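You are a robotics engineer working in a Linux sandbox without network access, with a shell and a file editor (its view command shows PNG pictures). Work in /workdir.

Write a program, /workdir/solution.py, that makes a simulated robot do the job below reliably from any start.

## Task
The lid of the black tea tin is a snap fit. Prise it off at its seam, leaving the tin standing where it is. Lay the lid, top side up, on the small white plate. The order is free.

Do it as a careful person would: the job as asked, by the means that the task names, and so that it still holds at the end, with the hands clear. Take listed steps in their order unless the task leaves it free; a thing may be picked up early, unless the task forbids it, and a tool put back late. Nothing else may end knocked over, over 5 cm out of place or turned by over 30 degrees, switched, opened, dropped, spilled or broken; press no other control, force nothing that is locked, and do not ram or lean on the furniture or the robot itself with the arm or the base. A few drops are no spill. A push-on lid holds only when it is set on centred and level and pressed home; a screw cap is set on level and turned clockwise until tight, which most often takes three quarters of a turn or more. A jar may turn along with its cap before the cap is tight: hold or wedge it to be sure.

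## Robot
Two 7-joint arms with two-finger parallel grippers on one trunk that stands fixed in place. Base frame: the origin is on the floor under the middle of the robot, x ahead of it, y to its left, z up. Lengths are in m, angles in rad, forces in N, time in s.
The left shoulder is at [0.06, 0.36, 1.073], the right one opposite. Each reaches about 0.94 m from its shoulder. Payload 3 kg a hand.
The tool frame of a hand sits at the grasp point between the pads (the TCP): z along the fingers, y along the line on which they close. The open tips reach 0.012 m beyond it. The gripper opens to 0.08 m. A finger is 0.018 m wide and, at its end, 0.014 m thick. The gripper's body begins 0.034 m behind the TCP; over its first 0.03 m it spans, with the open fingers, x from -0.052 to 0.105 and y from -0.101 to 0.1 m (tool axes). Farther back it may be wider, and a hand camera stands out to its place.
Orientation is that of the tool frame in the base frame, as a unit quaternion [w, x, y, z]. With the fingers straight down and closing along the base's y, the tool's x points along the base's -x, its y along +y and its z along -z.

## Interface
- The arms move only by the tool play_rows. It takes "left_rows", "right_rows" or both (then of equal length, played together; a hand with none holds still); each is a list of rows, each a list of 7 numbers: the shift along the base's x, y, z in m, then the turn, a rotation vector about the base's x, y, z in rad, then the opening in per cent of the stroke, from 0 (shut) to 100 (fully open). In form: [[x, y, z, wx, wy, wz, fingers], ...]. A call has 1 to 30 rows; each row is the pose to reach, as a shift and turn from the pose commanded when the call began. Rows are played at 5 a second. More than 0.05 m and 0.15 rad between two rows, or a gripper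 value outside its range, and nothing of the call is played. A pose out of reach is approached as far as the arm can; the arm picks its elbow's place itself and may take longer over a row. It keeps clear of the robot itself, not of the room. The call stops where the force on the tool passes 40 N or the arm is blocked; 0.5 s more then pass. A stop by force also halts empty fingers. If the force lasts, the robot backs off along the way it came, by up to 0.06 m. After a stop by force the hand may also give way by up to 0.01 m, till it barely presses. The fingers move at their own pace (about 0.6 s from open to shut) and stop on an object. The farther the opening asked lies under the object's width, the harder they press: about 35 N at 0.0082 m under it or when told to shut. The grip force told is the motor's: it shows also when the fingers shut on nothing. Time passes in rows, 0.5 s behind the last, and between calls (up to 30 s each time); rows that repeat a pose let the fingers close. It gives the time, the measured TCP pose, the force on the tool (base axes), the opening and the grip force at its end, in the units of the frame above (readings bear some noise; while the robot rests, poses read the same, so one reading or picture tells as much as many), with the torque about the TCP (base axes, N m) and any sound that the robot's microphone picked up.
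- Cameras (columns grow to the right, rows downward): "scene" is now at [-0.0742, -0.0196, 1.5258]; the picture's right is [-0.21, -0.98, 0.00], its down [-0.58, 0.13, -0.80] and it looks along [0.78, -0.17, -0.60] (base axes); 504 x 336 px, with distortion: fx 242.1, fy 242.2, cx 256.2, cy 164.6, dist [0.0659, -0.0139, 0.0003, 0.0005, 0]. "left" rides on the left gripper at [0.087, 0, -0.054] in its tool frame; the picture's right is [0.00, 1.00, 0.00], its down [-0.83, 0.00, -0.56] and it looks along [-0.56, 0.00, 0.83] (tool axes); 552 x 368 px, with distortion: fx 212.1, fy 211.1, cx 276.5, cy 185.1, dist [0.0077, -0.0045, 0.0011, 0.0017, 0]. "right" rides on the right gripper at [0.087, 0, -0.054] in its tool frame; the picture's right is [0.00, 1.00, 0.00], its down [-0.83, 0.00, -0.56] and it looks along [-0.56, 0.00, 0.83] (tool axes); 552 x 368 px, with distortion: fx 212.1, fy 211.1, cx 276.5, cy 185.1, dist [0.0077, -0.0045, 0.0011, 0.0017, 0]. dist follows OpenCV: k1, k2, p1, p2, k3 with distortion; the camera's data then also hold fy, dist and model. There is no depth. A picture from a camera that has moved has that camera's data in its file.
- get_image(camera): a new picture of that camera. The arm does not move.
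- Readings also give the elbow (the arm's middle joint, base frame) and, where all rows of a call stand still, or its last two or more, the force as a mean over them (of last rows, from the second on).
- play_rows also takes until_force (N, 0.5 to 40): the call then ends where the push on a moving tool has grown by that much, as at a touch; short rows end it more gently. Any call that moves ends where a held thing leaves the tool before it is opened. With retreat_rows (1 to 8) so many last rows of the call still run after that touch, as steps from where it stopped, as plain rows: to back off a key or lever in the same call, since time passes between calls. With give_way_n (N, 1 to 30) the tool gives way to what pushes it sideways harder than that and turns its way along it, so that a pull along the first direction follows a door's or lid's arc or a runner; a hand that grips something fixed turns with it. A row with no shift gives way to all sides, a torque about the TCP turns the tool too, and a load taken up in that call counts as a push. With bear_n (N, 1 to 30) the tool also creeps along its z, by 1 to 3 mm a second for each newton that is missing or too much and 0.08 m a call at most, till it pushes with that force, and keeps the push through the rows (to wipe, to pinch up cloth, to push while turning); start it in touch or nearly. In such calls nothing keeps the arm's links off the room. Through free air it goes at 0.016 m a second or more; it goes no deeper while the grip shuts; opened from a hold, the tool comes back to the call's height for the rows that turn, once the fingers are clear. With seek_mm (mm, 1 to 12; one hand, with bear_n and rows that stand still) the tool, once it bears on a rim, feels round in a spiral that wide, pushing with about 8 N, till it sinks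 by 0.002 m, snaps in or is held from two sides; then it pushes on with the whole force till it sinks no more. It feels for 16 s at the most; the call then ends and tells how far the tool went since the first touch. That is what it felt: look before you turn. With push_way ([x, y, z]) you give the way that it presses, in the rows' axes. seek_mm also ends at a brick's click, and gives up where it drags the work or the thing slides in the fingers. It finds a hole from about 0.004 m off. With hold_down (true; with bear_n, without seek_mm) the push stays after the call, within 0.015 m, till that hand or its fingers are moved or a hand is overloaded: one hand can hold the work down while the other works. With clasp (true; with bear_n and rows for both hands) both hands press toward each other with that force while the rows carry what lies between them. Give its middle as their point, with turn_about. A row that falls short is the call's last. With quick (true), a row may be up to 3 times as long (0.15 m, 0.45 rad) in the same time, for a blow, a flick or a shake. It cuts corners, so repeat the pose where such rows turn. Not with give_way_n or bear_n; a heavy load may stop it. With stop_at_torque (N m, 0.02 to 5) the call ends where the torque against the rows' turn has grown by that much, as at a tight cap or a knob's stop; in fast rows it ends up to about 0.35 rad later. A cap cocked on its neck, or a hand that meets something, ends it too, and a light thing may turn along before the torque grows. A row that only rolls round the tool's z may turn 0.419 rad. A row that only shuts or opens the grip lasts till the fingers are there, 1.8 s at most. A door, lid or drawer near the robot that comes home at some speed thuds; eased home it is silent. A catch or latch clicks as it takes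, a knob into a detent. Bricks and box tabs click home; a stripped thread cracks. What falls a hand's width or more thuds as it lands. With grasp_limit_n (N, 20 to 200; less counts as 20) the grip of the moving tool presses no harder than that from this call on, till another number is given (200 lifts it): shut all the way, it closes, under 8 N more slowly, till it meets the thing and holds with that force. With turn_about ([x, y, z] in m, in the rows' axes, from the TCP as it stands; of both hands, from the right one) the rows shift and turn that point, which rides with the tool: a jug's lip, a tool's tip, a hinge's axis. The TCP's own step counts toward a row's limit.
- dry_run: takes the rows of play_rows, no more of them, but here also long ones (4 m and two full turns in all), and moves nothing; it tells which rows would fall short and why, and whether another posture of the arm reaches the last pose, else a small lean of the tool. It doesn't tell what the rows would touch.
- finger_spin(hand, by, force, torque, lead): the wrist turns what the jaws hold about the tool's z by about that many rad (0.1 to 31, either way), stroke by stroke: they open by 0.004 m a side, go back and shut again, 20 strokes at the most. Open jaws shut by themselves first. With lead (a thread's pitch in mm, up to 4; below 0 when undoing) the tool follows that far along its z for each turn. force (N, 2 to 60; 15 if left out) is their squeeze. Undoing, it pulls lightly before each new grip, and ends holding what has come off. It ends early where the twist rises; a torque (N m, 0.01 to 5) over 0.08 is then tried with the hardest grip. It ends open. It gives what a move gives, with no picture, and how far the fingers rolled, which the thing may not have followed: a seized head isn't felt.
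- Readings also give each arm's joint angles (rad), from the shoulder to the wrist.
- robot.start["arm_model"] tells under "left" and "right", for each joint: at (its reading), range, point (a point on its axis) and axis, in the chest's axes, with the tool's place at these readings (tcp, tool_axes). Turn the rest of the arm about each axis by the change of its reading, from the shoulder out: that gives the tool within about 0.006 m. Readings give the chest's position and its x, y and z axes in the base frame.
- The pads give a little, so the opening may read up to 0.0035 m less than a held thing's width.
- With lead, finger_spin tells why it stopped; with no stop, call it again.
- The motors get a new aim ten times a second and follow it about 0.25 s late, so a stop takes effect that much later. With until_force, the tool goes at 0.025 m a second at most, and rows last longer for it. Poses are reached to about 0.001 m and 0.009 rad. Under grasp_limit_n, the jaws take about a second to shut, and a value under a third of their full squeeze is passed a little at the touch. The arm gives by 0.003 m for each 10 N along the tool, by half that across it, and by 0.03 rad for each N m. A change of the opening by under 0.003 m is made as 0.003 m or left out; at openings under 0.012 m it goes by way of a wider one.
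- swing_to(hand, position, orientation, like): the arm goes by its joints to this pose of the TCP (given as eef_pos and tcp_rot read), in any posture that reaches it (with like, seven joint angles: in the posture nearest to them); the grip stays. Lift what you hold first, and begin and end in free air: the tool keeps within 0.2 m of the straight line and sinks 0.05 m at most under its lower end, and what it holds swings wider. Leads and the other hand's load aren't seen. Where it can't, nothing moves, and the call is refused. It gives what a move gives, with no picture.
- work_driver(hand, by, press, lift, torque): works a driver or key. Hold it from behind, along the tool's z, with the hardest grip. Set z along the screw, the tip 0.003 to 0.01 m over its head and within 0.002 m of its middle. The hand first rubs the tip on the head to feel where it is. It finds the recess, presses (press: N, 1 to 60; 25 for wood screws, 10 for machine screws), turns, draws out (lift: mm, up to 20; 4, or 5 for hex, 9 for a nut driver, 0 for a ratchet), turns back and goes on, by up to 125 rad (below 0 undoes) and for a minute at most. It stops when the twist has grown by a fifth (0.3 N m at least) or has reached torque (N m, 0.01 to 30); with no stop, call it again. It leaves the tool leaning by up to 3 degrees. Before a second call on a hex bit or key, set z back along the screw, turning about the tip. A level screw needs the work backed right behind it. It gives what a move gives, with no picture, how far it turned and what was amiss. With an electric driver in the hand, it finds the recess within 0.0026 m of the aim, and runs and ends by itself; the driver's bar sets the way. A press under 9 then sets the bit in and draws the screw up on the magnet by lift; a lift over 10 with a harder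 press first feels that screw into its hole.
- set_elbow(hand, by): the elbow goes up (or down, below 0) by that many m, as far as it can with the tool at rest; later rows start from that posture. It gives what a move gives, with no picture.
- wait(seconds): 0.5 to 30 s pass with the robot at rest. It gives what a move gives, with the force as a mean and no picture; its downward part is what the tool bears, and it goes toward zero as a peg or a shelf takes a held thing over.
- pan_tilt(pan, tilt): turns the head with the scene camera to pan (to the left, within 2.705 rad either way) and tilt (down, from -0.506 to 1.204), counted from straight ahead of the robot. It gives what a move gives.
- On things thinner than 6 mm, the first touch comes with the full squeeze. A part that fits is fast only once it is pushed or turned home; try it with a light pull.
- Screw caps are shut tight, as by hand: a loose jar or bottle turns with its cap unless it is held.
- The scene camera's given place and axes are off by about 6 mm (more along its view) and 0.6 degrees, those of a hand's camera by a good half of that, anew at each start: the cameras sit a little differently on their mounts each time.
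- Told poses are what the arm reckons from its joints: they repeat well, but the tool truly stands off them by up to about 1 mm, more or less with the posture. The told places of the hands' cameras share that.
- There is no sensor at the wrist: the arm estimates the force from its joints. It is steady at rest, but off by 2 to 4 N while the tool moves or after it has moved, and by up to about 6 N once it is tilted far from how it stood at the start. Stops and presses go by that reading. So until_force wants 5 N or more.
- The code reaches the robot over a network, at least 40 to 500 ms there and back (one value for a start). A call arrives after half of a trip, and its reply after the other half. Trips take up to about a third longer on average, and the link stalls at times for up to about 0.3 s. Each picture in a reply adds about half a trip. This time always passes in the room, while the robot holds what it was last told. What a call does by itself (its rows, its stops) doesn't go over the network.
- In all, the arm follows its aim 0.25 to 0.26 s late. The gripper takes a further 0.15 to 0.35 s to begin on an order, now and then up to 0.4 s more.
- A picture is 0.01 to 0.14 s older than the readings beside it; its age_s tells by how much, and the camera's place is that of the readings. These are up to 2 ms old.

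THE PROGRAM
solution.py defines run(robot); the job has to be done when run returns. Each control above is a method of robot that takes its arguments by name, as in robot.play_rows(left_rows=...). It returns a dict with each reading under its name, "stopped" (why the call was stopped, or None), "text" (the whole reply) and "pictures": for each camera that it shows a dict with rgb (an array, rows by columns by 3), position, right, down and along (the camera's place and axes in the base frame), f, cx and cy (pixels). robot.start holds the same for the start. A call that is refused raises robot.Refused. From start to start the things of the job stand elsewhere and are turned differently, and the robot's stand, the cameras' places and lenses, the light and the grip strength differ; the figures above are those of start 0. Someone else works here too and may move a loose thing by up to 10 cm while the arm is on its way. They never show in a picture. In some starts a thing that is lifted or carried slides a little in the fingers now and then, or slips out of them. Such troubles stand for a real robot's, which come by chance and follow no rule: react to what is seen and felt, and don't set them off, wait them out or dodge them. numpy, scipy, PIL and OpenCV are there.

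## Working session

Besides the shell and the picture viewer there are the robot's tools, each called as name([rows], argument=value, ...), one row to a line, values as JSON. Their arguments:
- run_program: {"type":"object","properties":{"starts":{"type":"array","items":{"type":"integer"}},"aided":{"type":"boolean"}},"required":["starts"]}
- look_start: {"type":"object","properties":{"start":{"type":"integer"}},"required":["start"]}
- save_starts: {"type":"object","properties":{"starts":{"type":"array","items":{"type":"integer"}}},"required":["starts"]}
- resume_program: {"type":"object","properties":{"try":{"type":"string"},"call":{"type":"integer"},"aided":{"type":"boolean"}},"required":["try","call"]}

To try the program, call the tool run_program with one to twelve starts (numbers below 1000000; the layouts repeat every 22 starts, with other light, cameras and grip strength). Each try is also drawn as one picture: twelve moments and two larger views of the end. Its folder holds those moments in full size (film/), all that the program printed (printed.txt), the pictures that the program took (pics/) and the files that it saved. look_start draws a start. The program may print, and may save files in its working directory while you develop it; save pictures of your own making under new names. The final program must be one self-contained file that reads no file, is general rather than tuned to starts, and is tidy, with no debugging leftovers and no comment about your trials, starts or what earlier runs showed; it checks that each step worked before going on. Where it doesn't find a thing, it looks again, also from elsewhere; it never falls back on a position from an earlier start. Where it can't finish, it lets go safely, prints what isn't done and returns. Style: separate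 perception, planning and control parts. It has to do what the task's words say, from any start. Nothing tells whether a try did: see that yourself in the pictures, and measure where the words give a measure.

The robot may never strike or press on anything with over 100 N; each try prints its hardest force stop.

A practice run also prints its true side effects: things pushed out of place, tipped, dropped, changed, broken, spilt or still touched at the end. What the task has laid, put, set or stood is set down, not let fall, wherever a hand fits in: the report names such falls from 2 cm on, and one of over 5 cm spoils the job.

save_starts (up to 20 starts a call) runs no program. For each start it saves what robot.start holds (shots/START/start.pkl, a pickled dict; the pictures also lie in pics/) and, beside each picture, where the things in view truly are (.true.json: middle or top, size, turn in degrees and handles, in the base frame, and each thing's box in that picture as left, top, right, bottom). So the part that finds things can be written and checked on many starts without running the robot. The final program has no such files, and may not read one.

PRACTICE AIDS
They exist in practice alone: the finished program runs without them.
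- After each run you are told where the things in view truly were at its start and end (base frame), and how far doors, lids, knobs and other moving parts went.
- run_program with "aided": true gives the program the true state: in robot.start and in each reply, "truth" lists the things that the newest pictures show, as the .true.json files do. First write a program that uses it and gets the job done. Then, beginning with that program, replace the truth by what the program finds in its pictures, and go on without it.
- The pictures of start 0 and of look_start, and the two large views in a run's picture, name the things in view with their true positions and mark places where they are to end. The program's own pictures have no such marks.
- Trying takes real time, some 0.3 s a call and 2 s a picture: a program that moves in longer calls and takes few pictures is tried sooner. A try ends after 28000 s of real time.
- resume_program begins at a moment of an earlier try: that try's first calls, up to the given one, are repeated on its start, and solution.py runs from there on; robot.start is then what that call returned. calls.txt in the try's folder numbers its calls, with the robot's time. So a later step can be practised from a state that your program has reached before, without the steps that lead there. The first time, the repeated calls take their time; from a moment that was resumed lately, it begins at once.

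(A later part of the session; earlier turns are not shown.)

View /workdir/pics/m0.png

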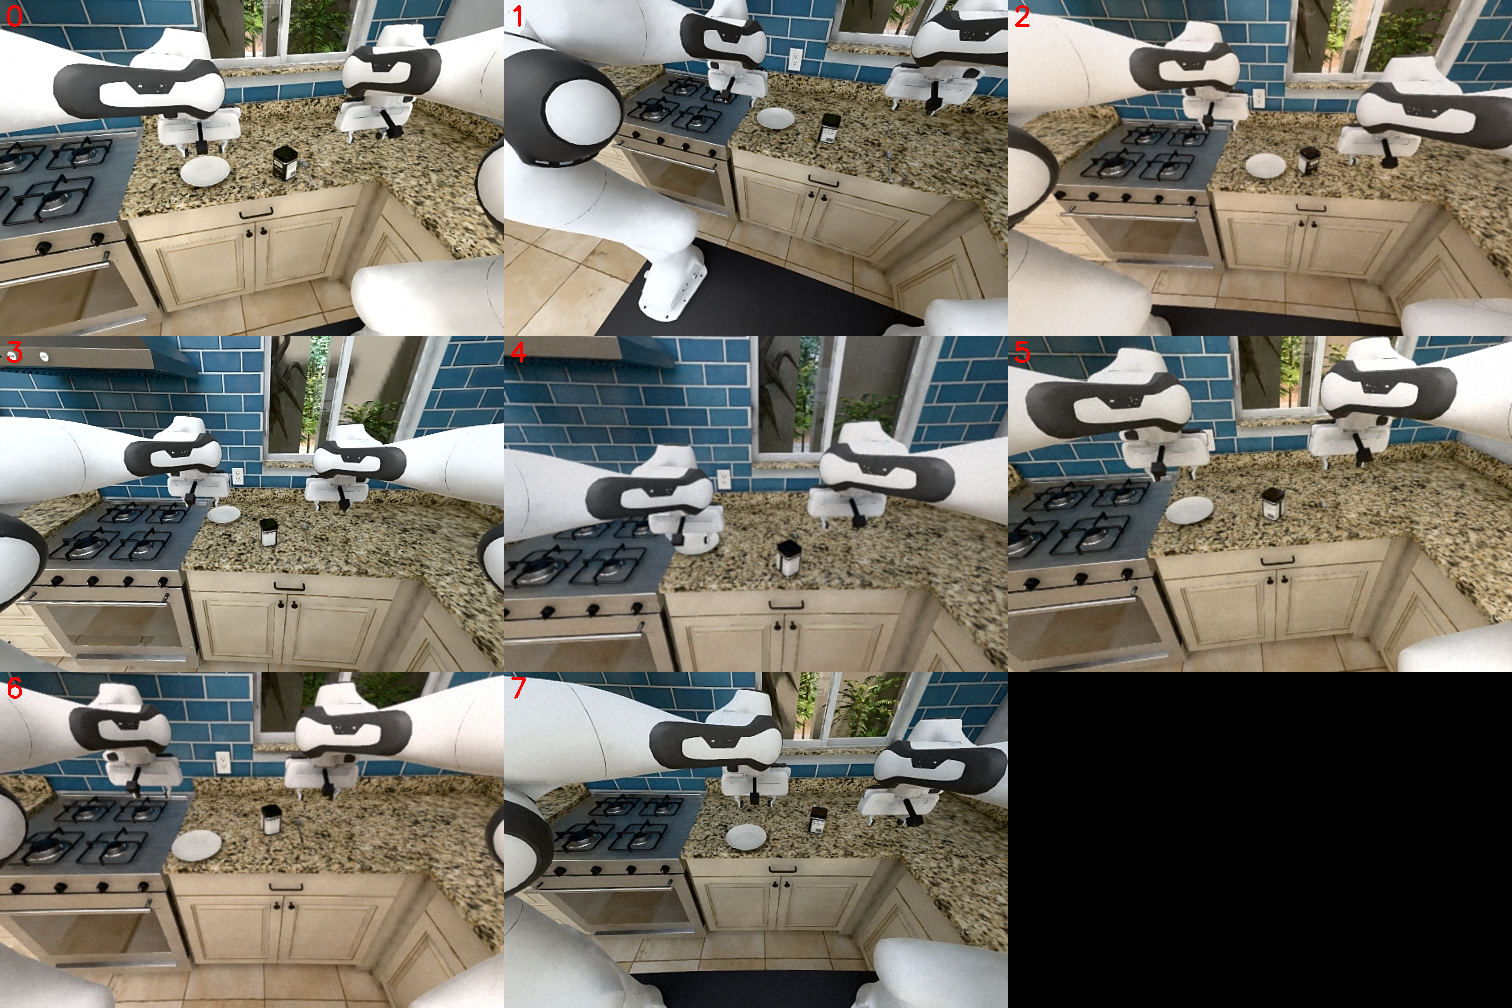

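View /workdir/pics/m1.png

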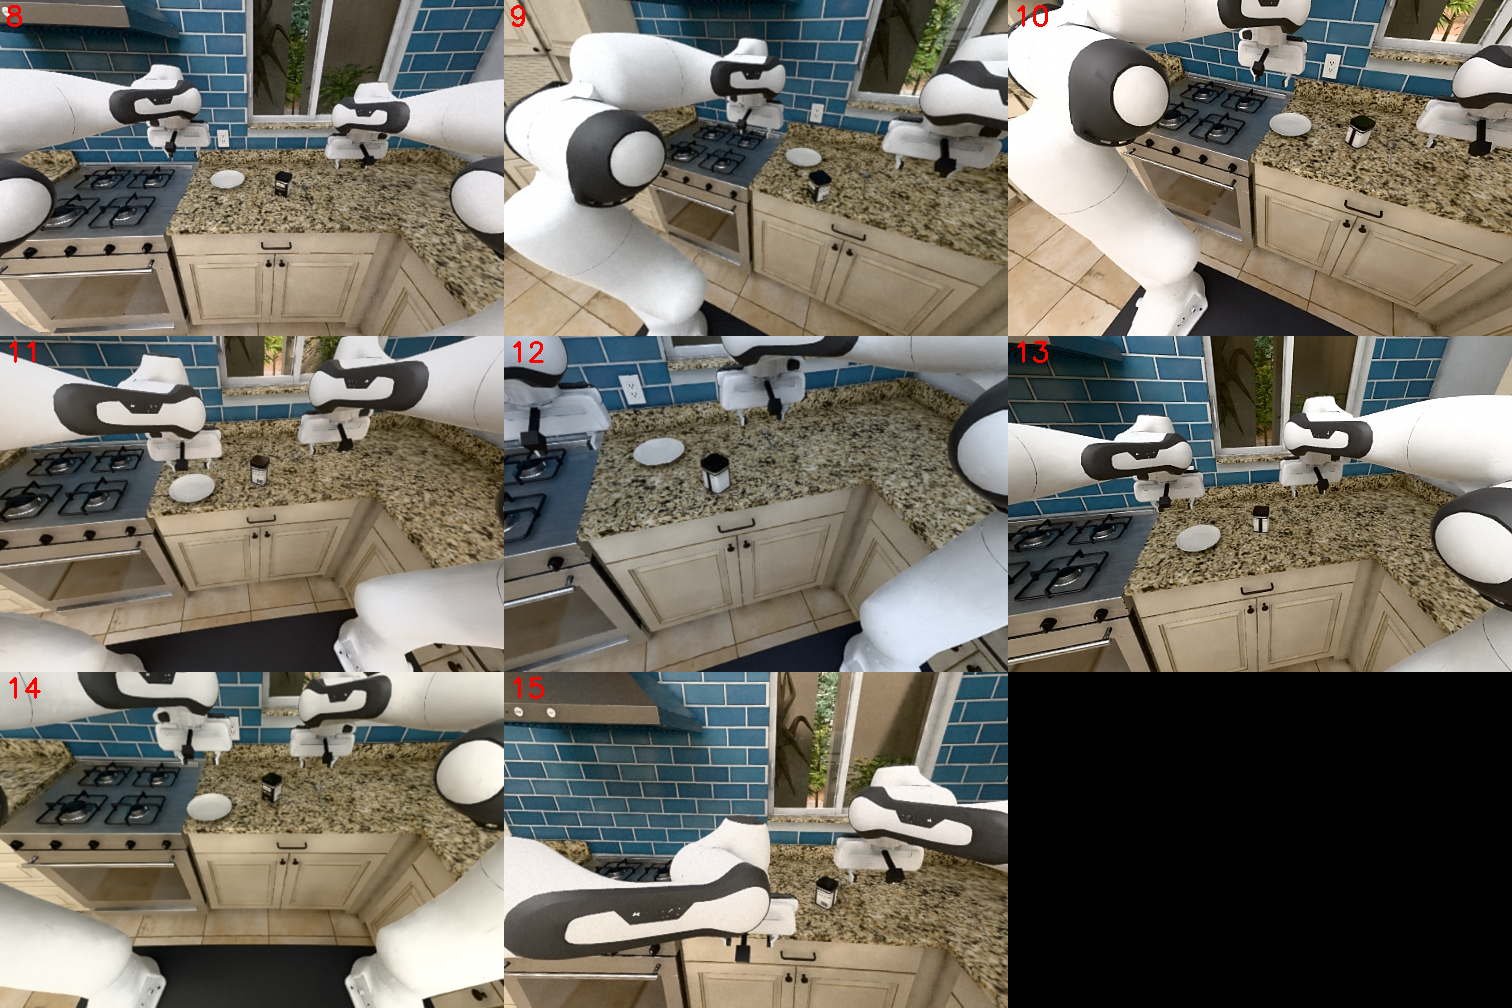

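View /workdir/pics/m2.png

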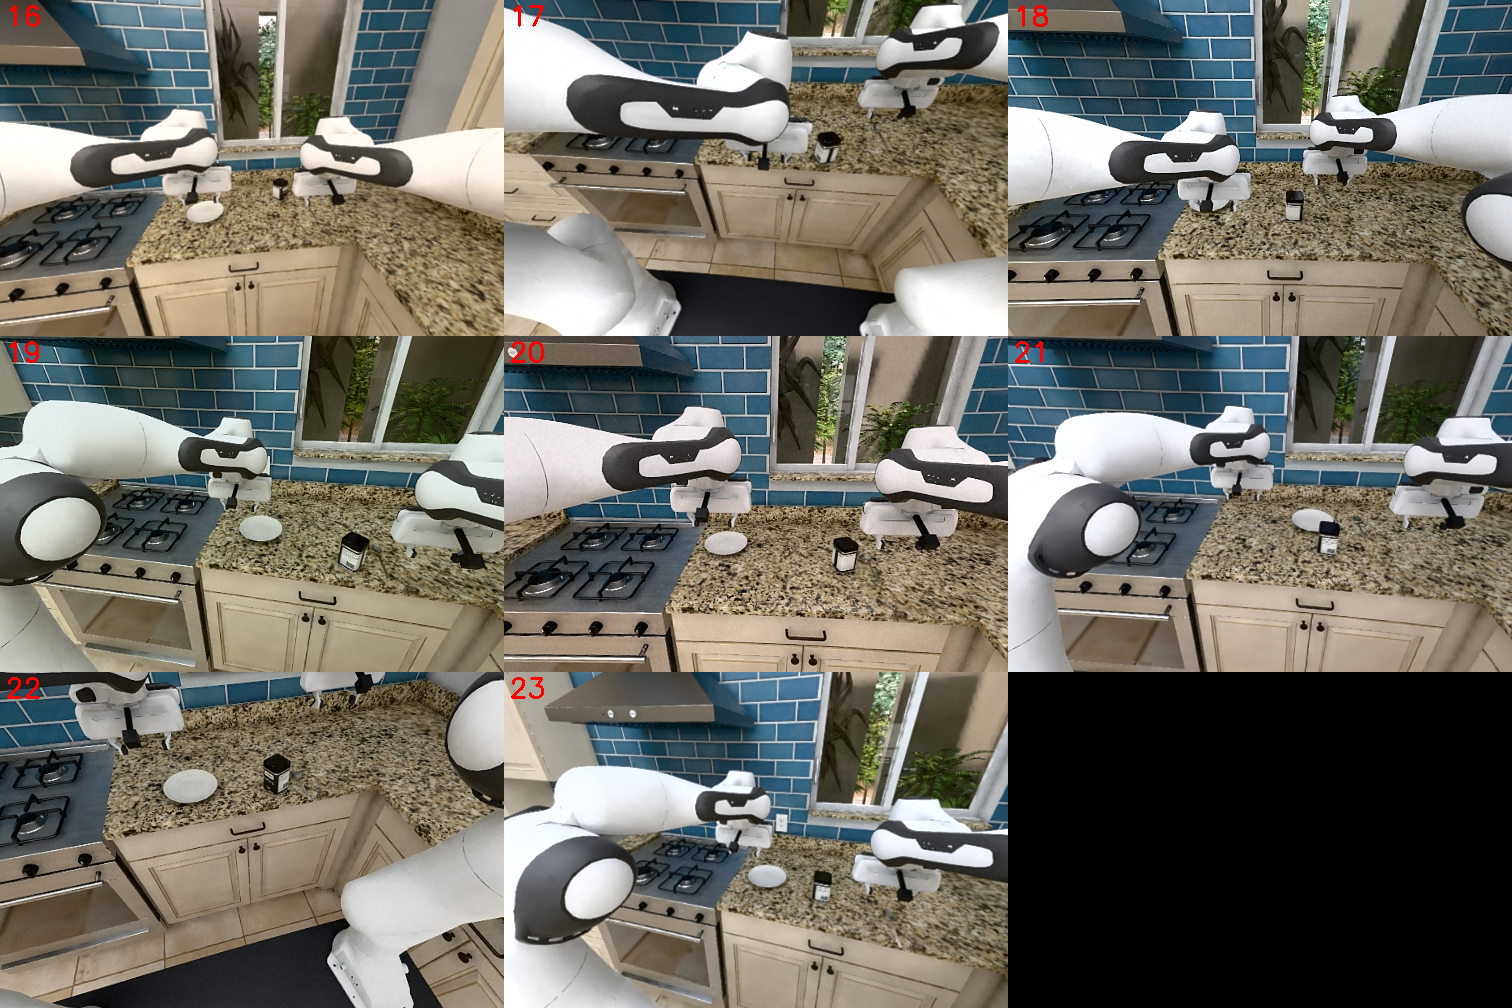

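```bash
mkdir -p /workdir/dev; cd /workdir; cat > dev/base.py <<'EOF'
import numpy as np, cv2, time, pickle
from scipy.spatial.transform import Rotation as Rot
np.set_printoptions(precision=4, suppress=True, linewidth=160)
def unit(v):
    v=np.asarray(v,float); return v/np.linalg.norm(v)
def q2R(q): return Rot.from_quat([q[1],q[2],q[3],q[0]]).as_matrix()
def R2q(R):
    q=Rot.from_matrix(R).as_quat(); return [float(q[3]),float(q[0]),float(q[1]),float(q[2])]
def frame(z,x):
    z=unit(z); x=np.asarray(x,float); x=unit(x-z*(x@z)); return np.column_stack([x,np.cross(z,x),z])
def rv(v): return Rot.from_rotvec(v).as_matrix()
class Bot:
    def __init__(s,robot):
        s.r=robot; s.last=robot.start; s.p={}; s.R={}; s.g={}
        for h in('left','right'):
            s.sync(h); s.g[h]=min(100,s.last[h+'_opening']/0.08*100)
    def sync(s,h):
        s.p[h]=np.array(s.last[h+'_eef_pos']); s.R[h]=q2R(s.last[h+'_tcp_rot'])
    def show(s,h,tag=''):
        l=s.last
        print(tag,h,'t',l['clock'],'p',l[h+'_eef_pos'],'cmd',s.p[h],'F',l[h+'_wrist_force'],'T',l[h+'_torque'],'o',l[h+'_opening'],'gf',l[h+'_grasp_force'],'stop',l['stopped'],[x for x in l['text'].split('\n') if 'ound' in x or 'hear' in x])
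    def move(s,h,p=None,R=None,g=None,step=0.04,astep=0.13,hold=0,**kw):
        p=s.p[h] if p is None else np.asarray(p,float); R=s.R[h] if R is None else R
        if g is not None: s.g[h]=g
        while True:
            d=p-s.p[h]; w=Rot.from_matrix(R@s.R[h].T).as_rotvec()
            n=max(1,int(np.ceil(max(np.linalg.norm(d)/step,np.linalg.norm(w)/astep)-1e-6)))
            m=min(n,30-hold)
            rows=[[*map(float,d*k/n),*map(float,w*k/n),float(s.g[h])] for k in range(1,m+1)]
            if m==n: rows+=[rows[-1]]*hold
            s.last=s.r.play_rows(**{h+'_rows':rows},**kw)
            if s.last['stopped']:
                s.sync(h); return False
            s.p[h]=s.p[h]+d*m/n; s.R[h]=rv(w*m/n)@s.R[h]
            if m==n: return True
    def swing(s,h,p,R,**kw):
        s.last=s.r.swing_to(hand=h,position=[float(v) for v in p],orientation=R2q(R),**kw); s.sync(h)
    def pic(s,c):
        l=s.r.get_image(camera=c); s.lastpic=l; return l['pictures'][c]
def truth(l,name):
    t=l['truth']
    if isinstance(t,dict):
        t=t.get('things',t)
    for x in t:
        if x['name']==name: return x
EOF
cat > dev/e1.py <<'EOF'
def run(robot):
    b=Bot(robot)
    print(robot.start['truth'])
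    t=truth(robot.start,'lid'); c=np.array(t['centre']); yaw=np.radians(t['yaw'])
    a=(yaw+np.pi/4)%(np.pi/2)-np.pi/4
    print(a)
    h='right'
    n=np.array([np.cos(a),np.sin(a),0]); up=np.array([0,0,1.])
    def look(campos,target,xdir):
        al=unit(target-campos)
        # camera frame: along, down
        Rc=frame(al,xdir)
        R=Rc@rv([0,np.arctan2(0.56,0.83),0])
        p=campos-R@np.array([0.087,0,-0.054])
        b.move(h,p,R); b.show(h); print(b.last['text']); print(list(b.last.keys()), list(b.last['pictures'].keys())); b.pic(h)
    look(c+up*0.20-n*0.05,c,-n)
    look(c+up*0.14-n*0.09,c,-n)
    b.move(h,c-n*0.12+up*0.12,frame(n-up*0.5,-up))
    b.move(h,c-n*0.08+up*0.04,frame(n-up*0.5,-up)); b.show(h); b.pic(h)
    b.move(h,c-n*0.075+up*0.02,frame(n-up*0.2,-up)); b.show(h); b.pic(h)
    b.pic('scene'); b.pic('left')
EOF
cat dev/base.py dev/e1.py > solution.py
```

```text
(no output)
```

run_program(starts=[0], aided=true)

```text
start 0: the program ran to its end; ended at 11 s after 11 calls; force stops 0; side effects: none; picture: runs/004_start0/film.png
truly, at the start (base frame, m): tea tin middle [0.652, -0.298, 0.946], turned -154.0 degrees; lid middle [0.652, -0.298, 0.997], turned -154.0 degrees; side plate middle [0.728, 0.013, 0.9], turned 58.0 degrees; table spoon middle [0.64, -0.402, 0.895], turned -90.0 degrees
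truly, at the end (base frame, m): tea tin middle [0.652, -0.298, 0.946], turned -154.0 degrees; lid middle [0.652, -0.298, 0.997], turned -154.0 degrees; side plate middle [0.728, 0.013, 0.9], turned 58.0 degrees; table spoon middle [0.64, -0.402, 0.895], turned -90.0 degrees; pot cabinet drawer middle [0.762, -0.168, 0.762], slid to 0.0 (shut 0.0, open 0.39)
truly, parts that move: pot cabinet drawer slides from 0 (shut) to 390 (open) mm: 0 at the start, 0 to 0 on the way, 0 at the end
0]
right_opening: 0.08
right_grasp_force: 0.0
right_joint angles: [-0.007, 0.407, 0.201, 1.36, -0.169, 1.721, -0.26]
right_elbow: [0.2591, -0.3452, 1.3312]
right joints allow a turn about the tool's z of: [2.443, -3.491]
chest position: [-0.0001, -0.0002, 1.0729]
chest axes: [[1.0, 0.0, 0.0002], [0.0, 1.0, 0.0001], [-0.0002, -0.0001, 1.0]]
head pan, tilt: [-0.215, 0.639]
['stopped', 'text', 'clock', 'left_eef_pos', 'left_tcp_rot', 'left_wrist_force', 'left_torque', 'left_opening', 'left_grasp_force', 'left_joint angles', 'left_elbow', 'right_eef_pos', 'right_tcp_rot', 'right_wrist_force', 'right_torque', 'right_opening', 'right_grasp_force', 'right_joint angles', 'right_elbow', "right joints allow a turn about the tool's z of", 'chest position', 'chest axes', 'head pan, tilt', 'truth', 'pictures'] []
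 right t 3.8 p [0.6479, -0.2998, 1.0818] cmd [ 0.6482 -0.2999  1.0811] F [0.5, 0.6, 1.5] T [-0.19, 0.03, 0.0] o 0.08 gf 0.0 stop None []
clock: 3.8
left_eef_pos: [0.4855, 0.0017, 1.1624]
left_tcp_rot: [0.0, 0.0, 1.0, 0.0]
left_wrist_force: [-0.2, 0.4, 0.7]
left_torque: [-0.05, -0.13, -0.02]
left_opening: 0.08
left_grasp_force: 0.0
left_joint angles: [0.604, -0.021, 0.096, 1.857, 0.002, 1.306, 0.698]
left_elbow: [0.118, 0.311, 1.391]
right_eef_pos: [0.6479, -0.2998, 1.0818]
right_tcp_rot: [-0.013, -0.226, 0.974, -0.003]
right_wrist_force: [0.5, 0.6, 1.5]
right_torque: [-0.19, 0.03, 0.0]
right_opening: 0.08
right_grasp_force: 0.0
right_joint angles: [-0.089, 0.138, 0.202, 1.862, -0.04, 1.169, -0.326]
right_elbow: [0.185, -0.3539, 1.3749]
right joints allow a turn about the tool's z of: [2.443, -3.316]
chest position: [0.0002, 0.0, 1.0729]
chest axes: [[1.0, -0.0001, -0.0001], [0.0001, 1.0, -0.0001], [0.0001, 0.0001, 1.0]]
head pan, tilt: [-0.215, 0.639]
['stopped', 'text', 'clock', 'left_eef_pos', 'left_tcp_rot', 'left_wrist_force', 'left_torque', 'left_opening', 'left_grasp_force', 'left_joint angles', 'left_elbow', 'right_eef_pos', 'right_tcp_rot', 'right_wrist_force', 'right_torque', 'right_opening', 'right_grasp_force', 'right_joint angles', 'right_elbow', "right joints allow a turn about the tool's z of", 'chest position', 'chest axes', 'head pan, tilt', 'truth', 'pictures'] []
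 right t 8.2 p [0.5805, -0.3332, 1.0372] cmd [ 0.5801 -0.3331  1.037 ] F [-0.4, -0.8, -0.3] T [0.08, -0.14, -0.05] o 0.08 gf 0.0 stop None []
 right t 10.0 p [0.5844, -0.3313, 1.0176] cmd [ 0.5846 -0.3309  1.017 ] F [-0.8, 0.4, -0.1] T [-0.03, 0.05, -0.18] o 0.08 gf 0.1 stop None []
```

```bash
cd /workdir; ls -R runs/004_start0; cat runs/004_start0/calls.txt; head -c 1500 runs/004_start0/printed.txt
```

```text
runs/004_start0:
calls.txt
film
film.png
pics
printed.txt
solution.py

runs/004_start0/film:
00_0s.png
01_0s.png
02_7s.png
03_7s.png
04_7s.png
05_7s.png
06_11s.png
07_11s.png
08_11s.png
09_11s.png
10_11s.png
11_11s.png

runs/004_start0/pics:
000_left.json
000_left.png
000_right.json
000_right.png
000_scene.json
000_scene.png
002_right.json
002_right.png
004_right.json
004_right.png
008_right.json
008_right.png
010_right.json
010_right.png
011_scene.json
011_scene.png
012_left.json
012_left.png
1 2.1 s play_rows
2 2.3 s get_image
3 3.8 s play_rows
4 4.1 s get_image
5 6.9 s play_rows
6 8.2 s play_rows
7 8.5 s get_image
8 10.0 s play_rows
9 10.3 s get_image
10 10.6 s get_image
11 11.0 s get_image
[{'name': 'tea tin', 'centre': [0.652, -0.298, 0.946], 'size': [0.074, 0.074, 0.113], 'yaw': -154.0, 'tilt': 0, 'foot_top_z': [0.89, 1.003]}, {'name': 'lid', 'centre': [0.652, -0.298, 0.997], 'size': [0.082, 0.082, 0.018], 'yaw': -154.0, 'tilt': 0, 'foot_top_z': [0.988, 1.006]}, {'name': 'side plate', 'centre': [0.728, 0.013, 0.9], 'size': [0.2, 0.197, 0.02], 'yaw': 58.0, 'tilt': 0, 'foot_top_z': [0.89, 0.91]}, {'name': 'table spoon', 'centre': [0.64, -0.402, 0.895], 'size': [0.034, 0.178, 0.01], 'yaw': -90.0, 'tilt': 0, 'foot_top_z': [0.89, 0.9]}]
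0.4537856055185254
 right t 2.1 p [0.6638, -0.2919, 1.1169] cmd [ 0.664  -0.2922  1.1165] F [0.6, 0.8, 2.3] T [-0.25, -0.05, 0.0] o 0.08 gf 0.0 stop None []
clock: 2.1
left_eef_pos: [0.485, 0.0016, 1.1627]
left_tcp_rot: [0.0, 0.0, 1.0, 0.0]
left_wrist_force: [0.1, 0.3, 0.1]
left_torque: [0.06, -0.12, 0.08]
left_opening: 0.08
left_grasp_force: 0.1
left_joint angles: [0.604, -0.021, 0.096, 1.857, 0.002, 1.306, 0.698]
left_elbow: [0.117, 0.311, 1.3911]
right_eef_pos: [0.6638, -0.2919, 1.1169]
right_tcp_rot: [-0.169, -0.222, 0.96, -0.038]
right_wrist_force: [0.6, 0.8, 2.3]
right_torque: [-0.25, -0.05, 0.0]
right_opening: 0.08
right_grasp_force: 0.0
right_joint angles: [-0.007, 0.407, 0.201, 1.36, -0.169, 1.721, -0.26]
right_elbow: [0.2591, -0.3452, 1.3312]
right joints allow a turn about the tool's z of: [2.443, -3.491]
chest position: [-0.0001, -0.0002, 1.0729]
chest axes: [[1.0, 0.0, 0.0002], [0.0, 1.0, 0.0001], [-0.0002, -0.0001, 1.
```

View /workdir/runs/004_start0/film.png

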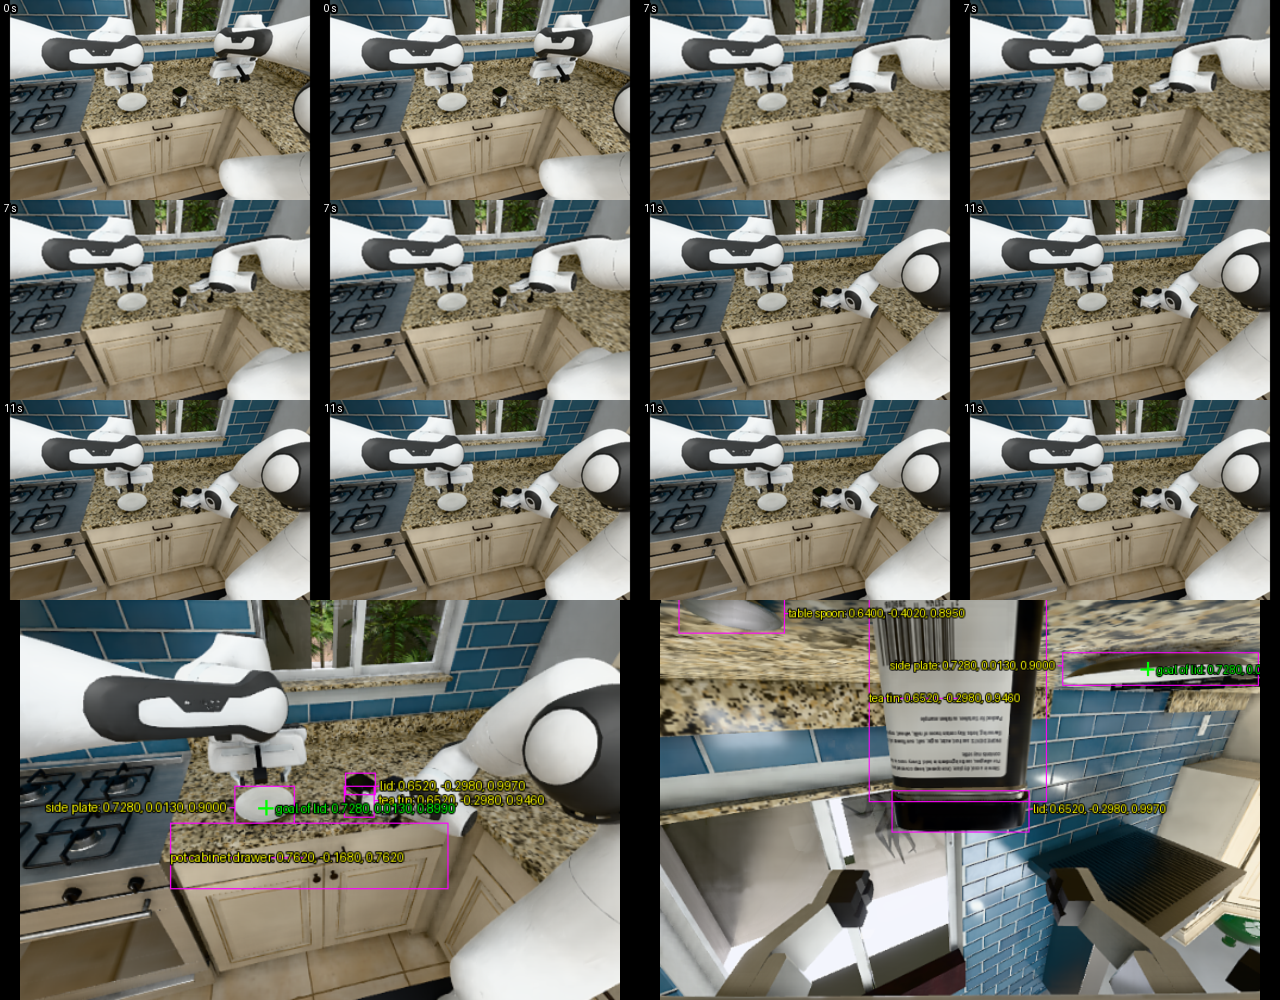

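```bash
cd /workdir; cat > dev/mosaic.py <<'EOF'
import sys,cv2,numpy as np
out=sys.argv[1]; cols=int(sys.argv[2]); sc=float(sys.argv[3]); fs=sys.argv[4:]
ims=[]
for f in fs:
    crop=None
    if '@' in f:
        f,crop=f.split('@'); crop=list(map(int,crop.split(',')))
    im=cv2.imread(f)
    if crop: im=im[crop[1]:crop[3],crop[0]:crop[2]]
    im=cv2.resize(im,None,fx=sc,fy=sc,interpolation=cv2.INTER_CUBIC if sc>1 else cv2.INTER_AREA)
    cv2.putText(im,'/'.join(f.split('/')[-3::2]),(3,14),0,0.45,(0,0,255),1)
    ims.append(im)
H=max(i.shape[0] for i in ims);W=max(i.shape[1] for i in ims)
rows=(len(ims)+cols-1)//cols
m=np.zeros((H*rows,W*cols,3),np.uint8)
for k,i in enumerate(ims): m[k//cols*H:k//cols*H+i.shape[0],k%cols*W:k%cols*W+i.shape[1]]=i
cv2.imwrite(out,m)
EOF
P=runs/004_start0/pics; python3 dev/mosaic.py pics/a.png 2 3 $P/002_right.png@150,90,400,290 $P/004_right.png@150,90,400,290 $P/008_right.png@150,90,400,290 $P/010_right.png@150,90,400,290
```

```text
(no output)
```

View /workdir/pics/a.png

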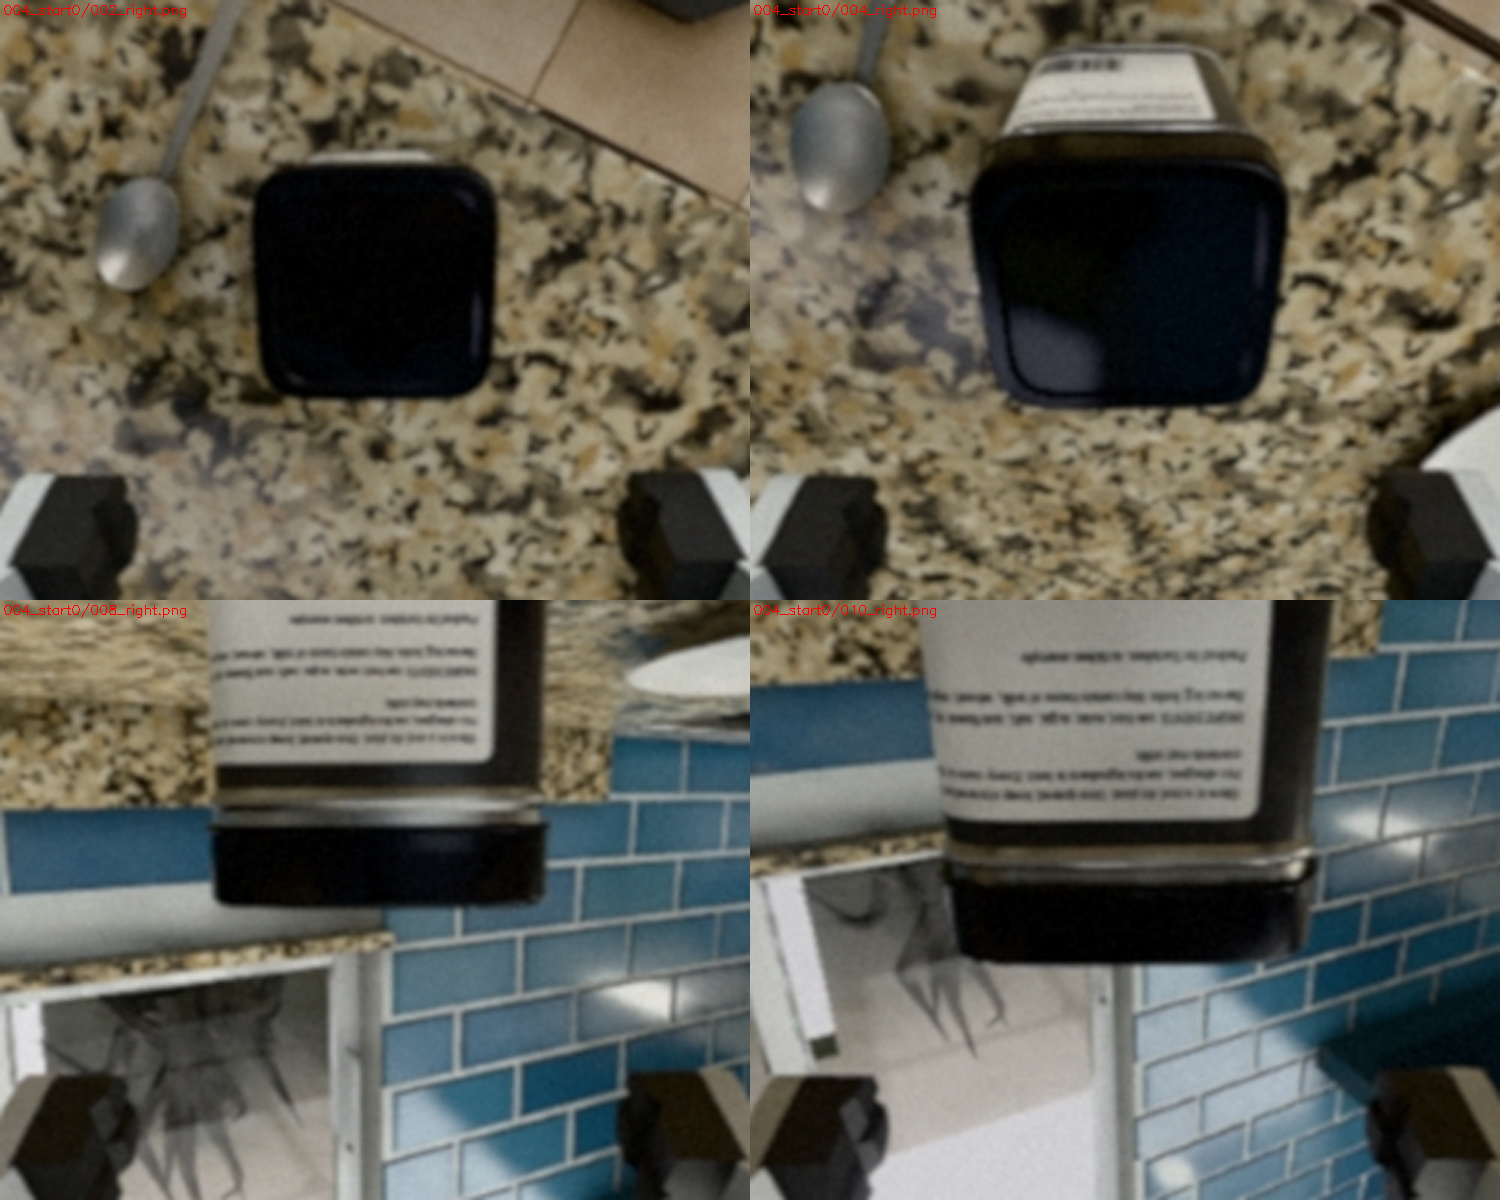

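```bash
cd /workdir; cat > dev/e2.py <<'EOF'
up=np.array([0,0,1.])
def run(robot):
    b=Bot(robot)
    t=truth(robot.start,'lid'); c=np.array(t['centre']); yaw=np.radians(t['yaw'])
    a=(yaw+np.pi/4)%(np.pi/2)-np.pi/4
    h='right'
    n=np.array([np.cos(a),np.sin(a),0]); m=np.cross(up,n)
    R=frame(-up,-n)
    b.move('left',b.p['left']+[-0.05,0.15,0])
    b.move(h,c+up*0.06,R,hold=2); b.show(h)
    b.move(h,c+up*0.025,R,hold=2); b.show(h); b.pic(h)
    b.move(h,c+up*-0.02,R,step=0.002,until_force=6); b.show(h,'down'); b.pic(h)
    print(b.last['text'])
    print(b.last['truth'])
    b.move(h,b.p[h]+up*0.001,R,hold=2); b.show(h)
    b.move(h,g=0,hold=5); b.show(h,'shut'); b.pic(h)
    print(b.last['truth'])
    b.move(h,b.p[h]+up*0.02,R,step=0.002,hold=4); b.show(h,'lift');b.pic(h)
    print(b.last['truth'])
    b.move(h,b.p[h]-up*0.02,R,step=0.002,hold=4); b.show(h,'lower')
    b.move(h,g=100,hold=5); b.show(h,'open')
    b.move(h,c+up*0.06,R,hold=2); b.show(h)
EOF
cat dev/base.py dev/e2.py > solution.py
```

```text
(no output)
```

run_program(starts=[4], aided=true)

```text
start 4: the program ran to its end; ended at 23 s after 14 calls; force stops 0; side effects: none; picture: runs/005_start4/film.png
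truly, at the start (base frame, m): tea tin middle [0.644, -0.127, 0.946], turned 33.0 degrees; lid middle [0.644, -0.127, 0.997], turned 33.0 degrees; side plate middle [0.823, 0.273, 0.9], turned 82.0 degrees; gas range oven dial middle [0.555, 0.447, 0.803], turned to 0.0 degrees (shut 0.0, open 260.0); table spoon middle [0.802, -0.192, 0.895], turned -90.0 degrees
truly, at the end (base frame, m): tea tin middle [0.645, -0.127, 0.946], turned 33.0 degrees; lid middle [0.645, -0.127, 0.997], turned 33.0 degrees; side plate middle [0.823, 0.273, 0.9], turned 82.0 degrees; table spoon middle [0.802, -0.192, 0.895], turned -90.0 degrees; pot cabinet drawer middle [0.762, -0.118, 0.762], slid to 0.0 (shut 0.0, open 0.39); gas range oven dial middle [0.555, 0.447, 0.803], turned to 0.0 degrees (shut 0.0, open 260.0); gas range front right knob middle [0.555, 0.602, 0.803], turned to 0.0 degrees (shut 0.0, open 160.0)
truly, parts that move: gas range oven dial turns from 0 (shut) to 260 (open) degrees: 0 at the start, 0 to 0 on the way, 0 at the end; gas range front right knob turns from 0 (shut) to 160 (open) degrees: 0 at the start, 0 to 0 on the way, 0 at the end; pot cabinet drawer slides from 0 (shut) to 390 (open) mm: 0 at the start, 0 to 0 on the way, 0 at the end
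op_z': [0.89, 0.9]}, {'name': 'pot cabinet drawer', 'centre': [0.762, -0.118, 0.762], 'handles': [[0.556, -0.118, 0.78]], 'moves': 'slides', 'axis': [-1.0, 0.0, 0.0], 'now': 0.0, 'shut_open': [0.0, 0.39]}, {'name': 'gas range oven dial', 'centre': [0.555, 0.447, 0.803], 'handles': [[0.555, 0.447, 0.803]], 'moves': 'turns', 'axis': [1.0, 0.0, 0.0], 'pivot': [0.569, 0.447, 0.803], 'now': 0.0, 'shut_open': [0.0, 260.0]}, {'name': 'gas range front right knob', 'centre': [0.555, 0.602, 0.803], 'handles': [[0.555, 0.602, 0.803]], 'moves': 'turns', 'axis': [1.0, 0.0, 0.0], 'pivot': [0.569, 0.602, 0.803], 'now': 0.0, 'shut_open': [0.0, 160.0]}]
lift right t 14.3 p [0.6445, -0.1267, 1.0357] cmd [ 0.6445 -0.1267  1.0357] F [-0.1, -0.2, -0.5] T [0.08, -0.04, 0.13] o 0.0669 gf 0.0 stop stopped in row 10 (right hand): the held thing left the tool; the commanded pose is now the measured one []
[{'name': 'tea tin', 'centre': [0.644, -0.127, 0.946], 'size': [0.074, 0.074, 0.113], 'yaw': 33.0, 'tilt': 0, 'foot_top_z': [0.89, 1.003]}, {'name': 'lid', 'centre': [0.644, -0.127, 0.997], 'size': [0.082, 0.082, 0.018], 'yaw': 33.0, 'tilt': 0, 'foot_top_z': [0.988, 1.006]}, {'name': 'side plate', 'centre': [0.823, 0.273, 0.9], 'size': [0.2, 0.197, 0.02], 'yaw': 82.0, 'tilt': 0, 'foot_top_z': [0.89, 0.91]}, {'name': 'table spoon', 'centre': [0.802, -0.192, 0.895], 'size': [0.034, 0.178, 0.01], 'yaw': -90.0, 'tilt': 0, 'foot_top_z': [0.89, 0.9]}, {'name': 'pot cabinet drawer', 'centre': [0.762, -0.118, 0.762], 'handles': [[0.556, -0.118, 0.78]], 'moves': 'slides', 'axis': [-1.0, 0.0, 0.0], 'now': 0.0, 'shut_open': [0.0, 0.39]}, {'name': 'gas range oven dial', 'centre': [0.555, 0.447, 0.803], 'handles': [[0.555, 0.447, 0.803]], 'moves': 'turns', 'axis': [1.0, 0.0, 0.0], 'pivot': [0.569, 0.447, 0.803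], 'now': 0.0, 'shut_open': [0.0, 260.0]}, {'name': 'gas range front right knob', 'centre': [0.555, 0.602, 0.803], 'handles': [[0.555, 0.602, 0.803]], 'moves': 'turns', 'axis': [1.0, 0.0, 0.0], 'pivot': [0.569, 0.602, 0.803], 'now': 0.0, 'shut_open': [0.0, 160.0]}]
lower right t 18.4 p [0.6446, -0.1267, 1.0186] cmd [ 0.6445 -0.1267  1.0157] F [-2.2, -0.7, 6.5] T [0.08, 0.03, 0.11] o 0.0 gf 20.8 stop None []
open right t 21.5 p [0.6446, -0.1267, 1.0188] cmd [ 0.6445 -0.1267  1.0157] F [-0.7, 0.1, 0.9] T [0.04, 0.03, 0.07] o 0.0798 gf 0.0 stop None []
 right t 23.1 p [0.6437, -0.1269, 1.0571] cmd [ 0.644 -0.127  1.057] F [0.6, -0.6, -1.1] T [0.03, -0.09, -0.06] o 0.0798 gf 0.1 stop None []
```

```bash
cd /workdir; grep -v "^\[{" runs/005_start4/printed.txt; P=runs/005_start4/pics; ls $P;  python3 dev/mosaic.py pics/a.png 2 1.4 $(ls $P/*right.png | tail -4)
```

```text
 right t 3.8 p [0.6437, -0.1267, 1.0568] cmd [ 0.644 -0.127  1.057] F [-0.5, -0.6, 0.5] T [0.13, -0.16, 0.15] o 0.0802 gf 0.2 stop None []
 right t 5.2 p [0.6435, -0.1266, 1.0222] cmd [ 0.644 -0.127  1.022] F [-1.0, 0.6, 1.2] T [0.0, -0.23, 0.03] o 0.0802 gf 0.1 stop None []
down right t 7.6 p [0.6436, -0.1267, 1.0157] cmd [ 0.6436 -0.1267  1.0157] F [-1.5, -0.1, 2.4] T [0.15, -0.24, 0.15] o 0.0802 gf 0.1 stop stopped in row 6 (right hand): the force on the tool changed by as much as was asked; the commanded pose now lies on the row's line, as far along as the tool got []
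clock: 7.6
left_eef_pos: [0.4546, 0.3437, 1.1424]
left_tcp_rot: [0.0, 0.0, 1.0, 0.0]
left_wrist_force: [1.9, 0.2, -0.4]
left_torque: [-0.03, 0.01, 0.15]
left_opening: 0.0802
left_grasp_force: 0.0
left_joint angles: [0.084, -0.517, -0.037, 2.398, -0.019, 1.258, 0.058]
left_elbow: [-0.0241, 0.3701, 1.3891]
right_eef_pos: [0.6436, -0.1267, 1.0157]
right_tcp_rot: [0.0, -0.284, 0.959, 0.0]
right_wrist_force: [-1.5, -0.1, 2.4]
right_torque: [0.15, -0.24, 0.15]
right_opening: 0.0802
right_grasp_force: 0.1
right_joint angles: [0.23, 0.295, 0.164, 1.827, -0.056, 1.025, -0.159]
right_elbow: [0.2219, -0.308, 1.3521]
right joints allow a turn about the tool's z of: [2.269, -4.014]
chest position: [0.0003, 0.0001, 1.0729]
chest axes: [[1.0, 0.0, 0.0], [0.0, 1.0, 0.0], [0.0, 0.0, 1.0]]
head pan, tilt: [-0.023, 0.463]
stopped in row 6 (right hand): the force on the tool changed by as much as was asked; the commanded pose now lies on the row's line, as far along as the tool got
 right t 9.3 p [0.6437, -0.1267, 1.0167] cmd [ 0.6436 -0.1267  1.0167] F [-1.7, -0.1, 1.2] T [0.15, -0.31, 0.19] o 0.0802 gf 0.1 stop None []
shut right t 11.5 p [0.6438, -0.1269, 1.0166] cmd [ 0.6436 -0.1267  1.0167] F [-1.6, -0.4, 0.9] T [0.15, -0.3, 0.21] o 0.0768 gf 27.1 stop None []
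lift right t 14.3 p [0.6445, -0.1267, 1.0357] cmd [ 0.6445 -0.1267  1.0357] F [-0.1, -0.2, -0.5] T [0.08, -0.04, 0.13] o 0.0669 gf 0.0 stop stopped in row 10 (right hand): the held thing left the tool; the commanded pose is now the measured one []
lower right t 18.4 p [0.6446, -0.1267, 1.0186] cmd [ 0.6445 -0.1267  1.0157] F [-2.2, -0.7, 6.5] T [0.08, 0.03, 0.11] o 0.0 gf 20.8 stop None []
open right t 21.5 p [0.6446, -0.1267, 1.0188] cmd [ 0.6445 -0.1267  1.0157] F [-0.7, 0.1, 0.9] T [0.04, 0.03, 0.07] o 0.0798 gf 0.0 stop None []
 right t 23.1 p [0.6437, -0.1269, 1.0571] cmd [ 0.644 -0.127  1.057] F [0.6, -0.6, -1.1] T [0.03, -0.09, -0.06] o 0.0798 gf 0.1 stop None []
000_left.json
000_left.png
000_right.json
000_right.png
000_scene.json
000_scene.png
005_right.json
005_right.png
007_right.json
007_right.png
011_right.json
011_right.png
013_right.json
013_right.png
```

View /workdir/pics/a.png

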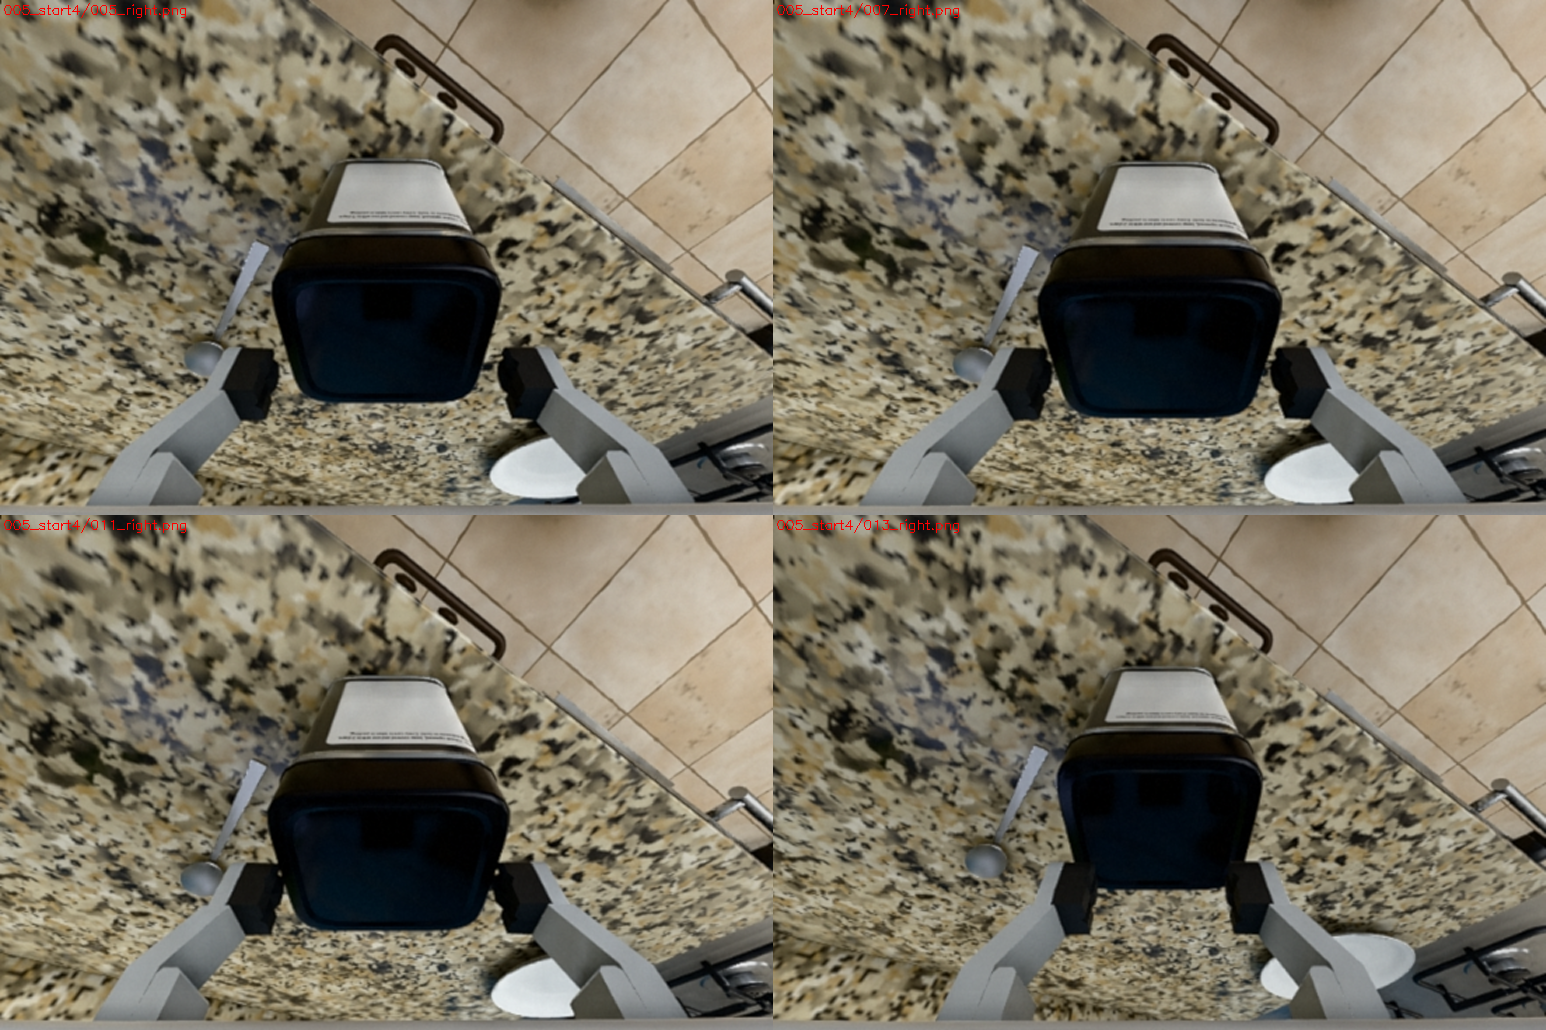

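```bash
cd /workdir; cat >> dev/base.py <<'EOF'
up=np.array([0,0,1.])
def tt(b,names=('tea tin','lid')):
    for nme in names:
        t=truth(b.last,nme)
        if t: print('     ',nme,t['centre'],'yaw',t['yaw'],'tilt',t['tilt'],t['foot_top_z'],end='')
    print()
def short(b,h,tag=''):
    l=b.last
    extra=[x for x in l['text'].split('\n') if not x.startswith(('left','right','chest','head','clock'))]
    print(tag,'t',l['clock'],'p',l[h+'_eef_pos'],'cmd',b.p[h],'F',l[h+'_wrist_force'],'T',l[h+'_torque'],'o',l[h+'_opening'],'gf',l[h+'_grasp_force'],[e[:70] for e in extra])
EOF
cat > dev/e3.py <<'EOF'
def run(robot):
    b=Bot(robot)
    t=truth(robot.start,'lid'); c=np.array(t['centre']); yaw=np.radians(t['yaw'])
    a=(yaw+np.pi/4)%(np.pi/2)-np.pi/4
    n=np.array([np.cos(a),np.sin(a),0]); m=np.cross(up,n)
    base=np.array([c[0],c[1],0.89])
    # left holds the tin
    th=np.radians(20)
    zl=-m*np.cos(th)-up*np.sin(th)
    RL=frame(zl,up)
    pl=base+up*0.045+m*0.02
    b.swing('left',pl-zl*0.10+up*0.08,RL); short(b,'left')
    b.move('left',pl-zl*0.07,RL); short(b,'left'); b.pic('left')
    b.move('left',pl,RL,step=0.01,until_force=8); short(b,'left'); tt(b)
    b.move('left',g=0,hold=5); short(b,'left'); tt(b); b.pic('left')
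    h='right'
    th=np.radians(15)
    zr=n*np.cos(th)-up*np.sin(th)
    RR=frame(zr,up)
    pr=base+up*0.082-n*0.07-m*0.01
    b.swing(h,pr-n*0.04+up*0.08,RR); short(b,h)
    b.move(h,pr,RR,g=0,hold=3); short(b,h); b.pic(h); b.pic('left')
    b.move(h,pr+n*0.04,step=0.002,until_force=6); short(b,h,'touch'); tt(b)
    print('dist',(base-np.array(b.last[h+'_eef_pos']))@n)
    for k in range(16):
        b.move(h,b.p[h]+up*0.002,step=0.002,hold=1); short(b,h,'up'); print(b.last['left_wrist_force'],end=''); tt(b)
        if k%4==3: b.pic(h); b.pic('left')
    b.move(h,b.p[h]-n*0.03,step=0.01); short(b,h); tt(b); b.pic(h); b.pic('left')
EOF
cat dev/base.py dev/e3.py > solution.py
```

```text
(no output)
```

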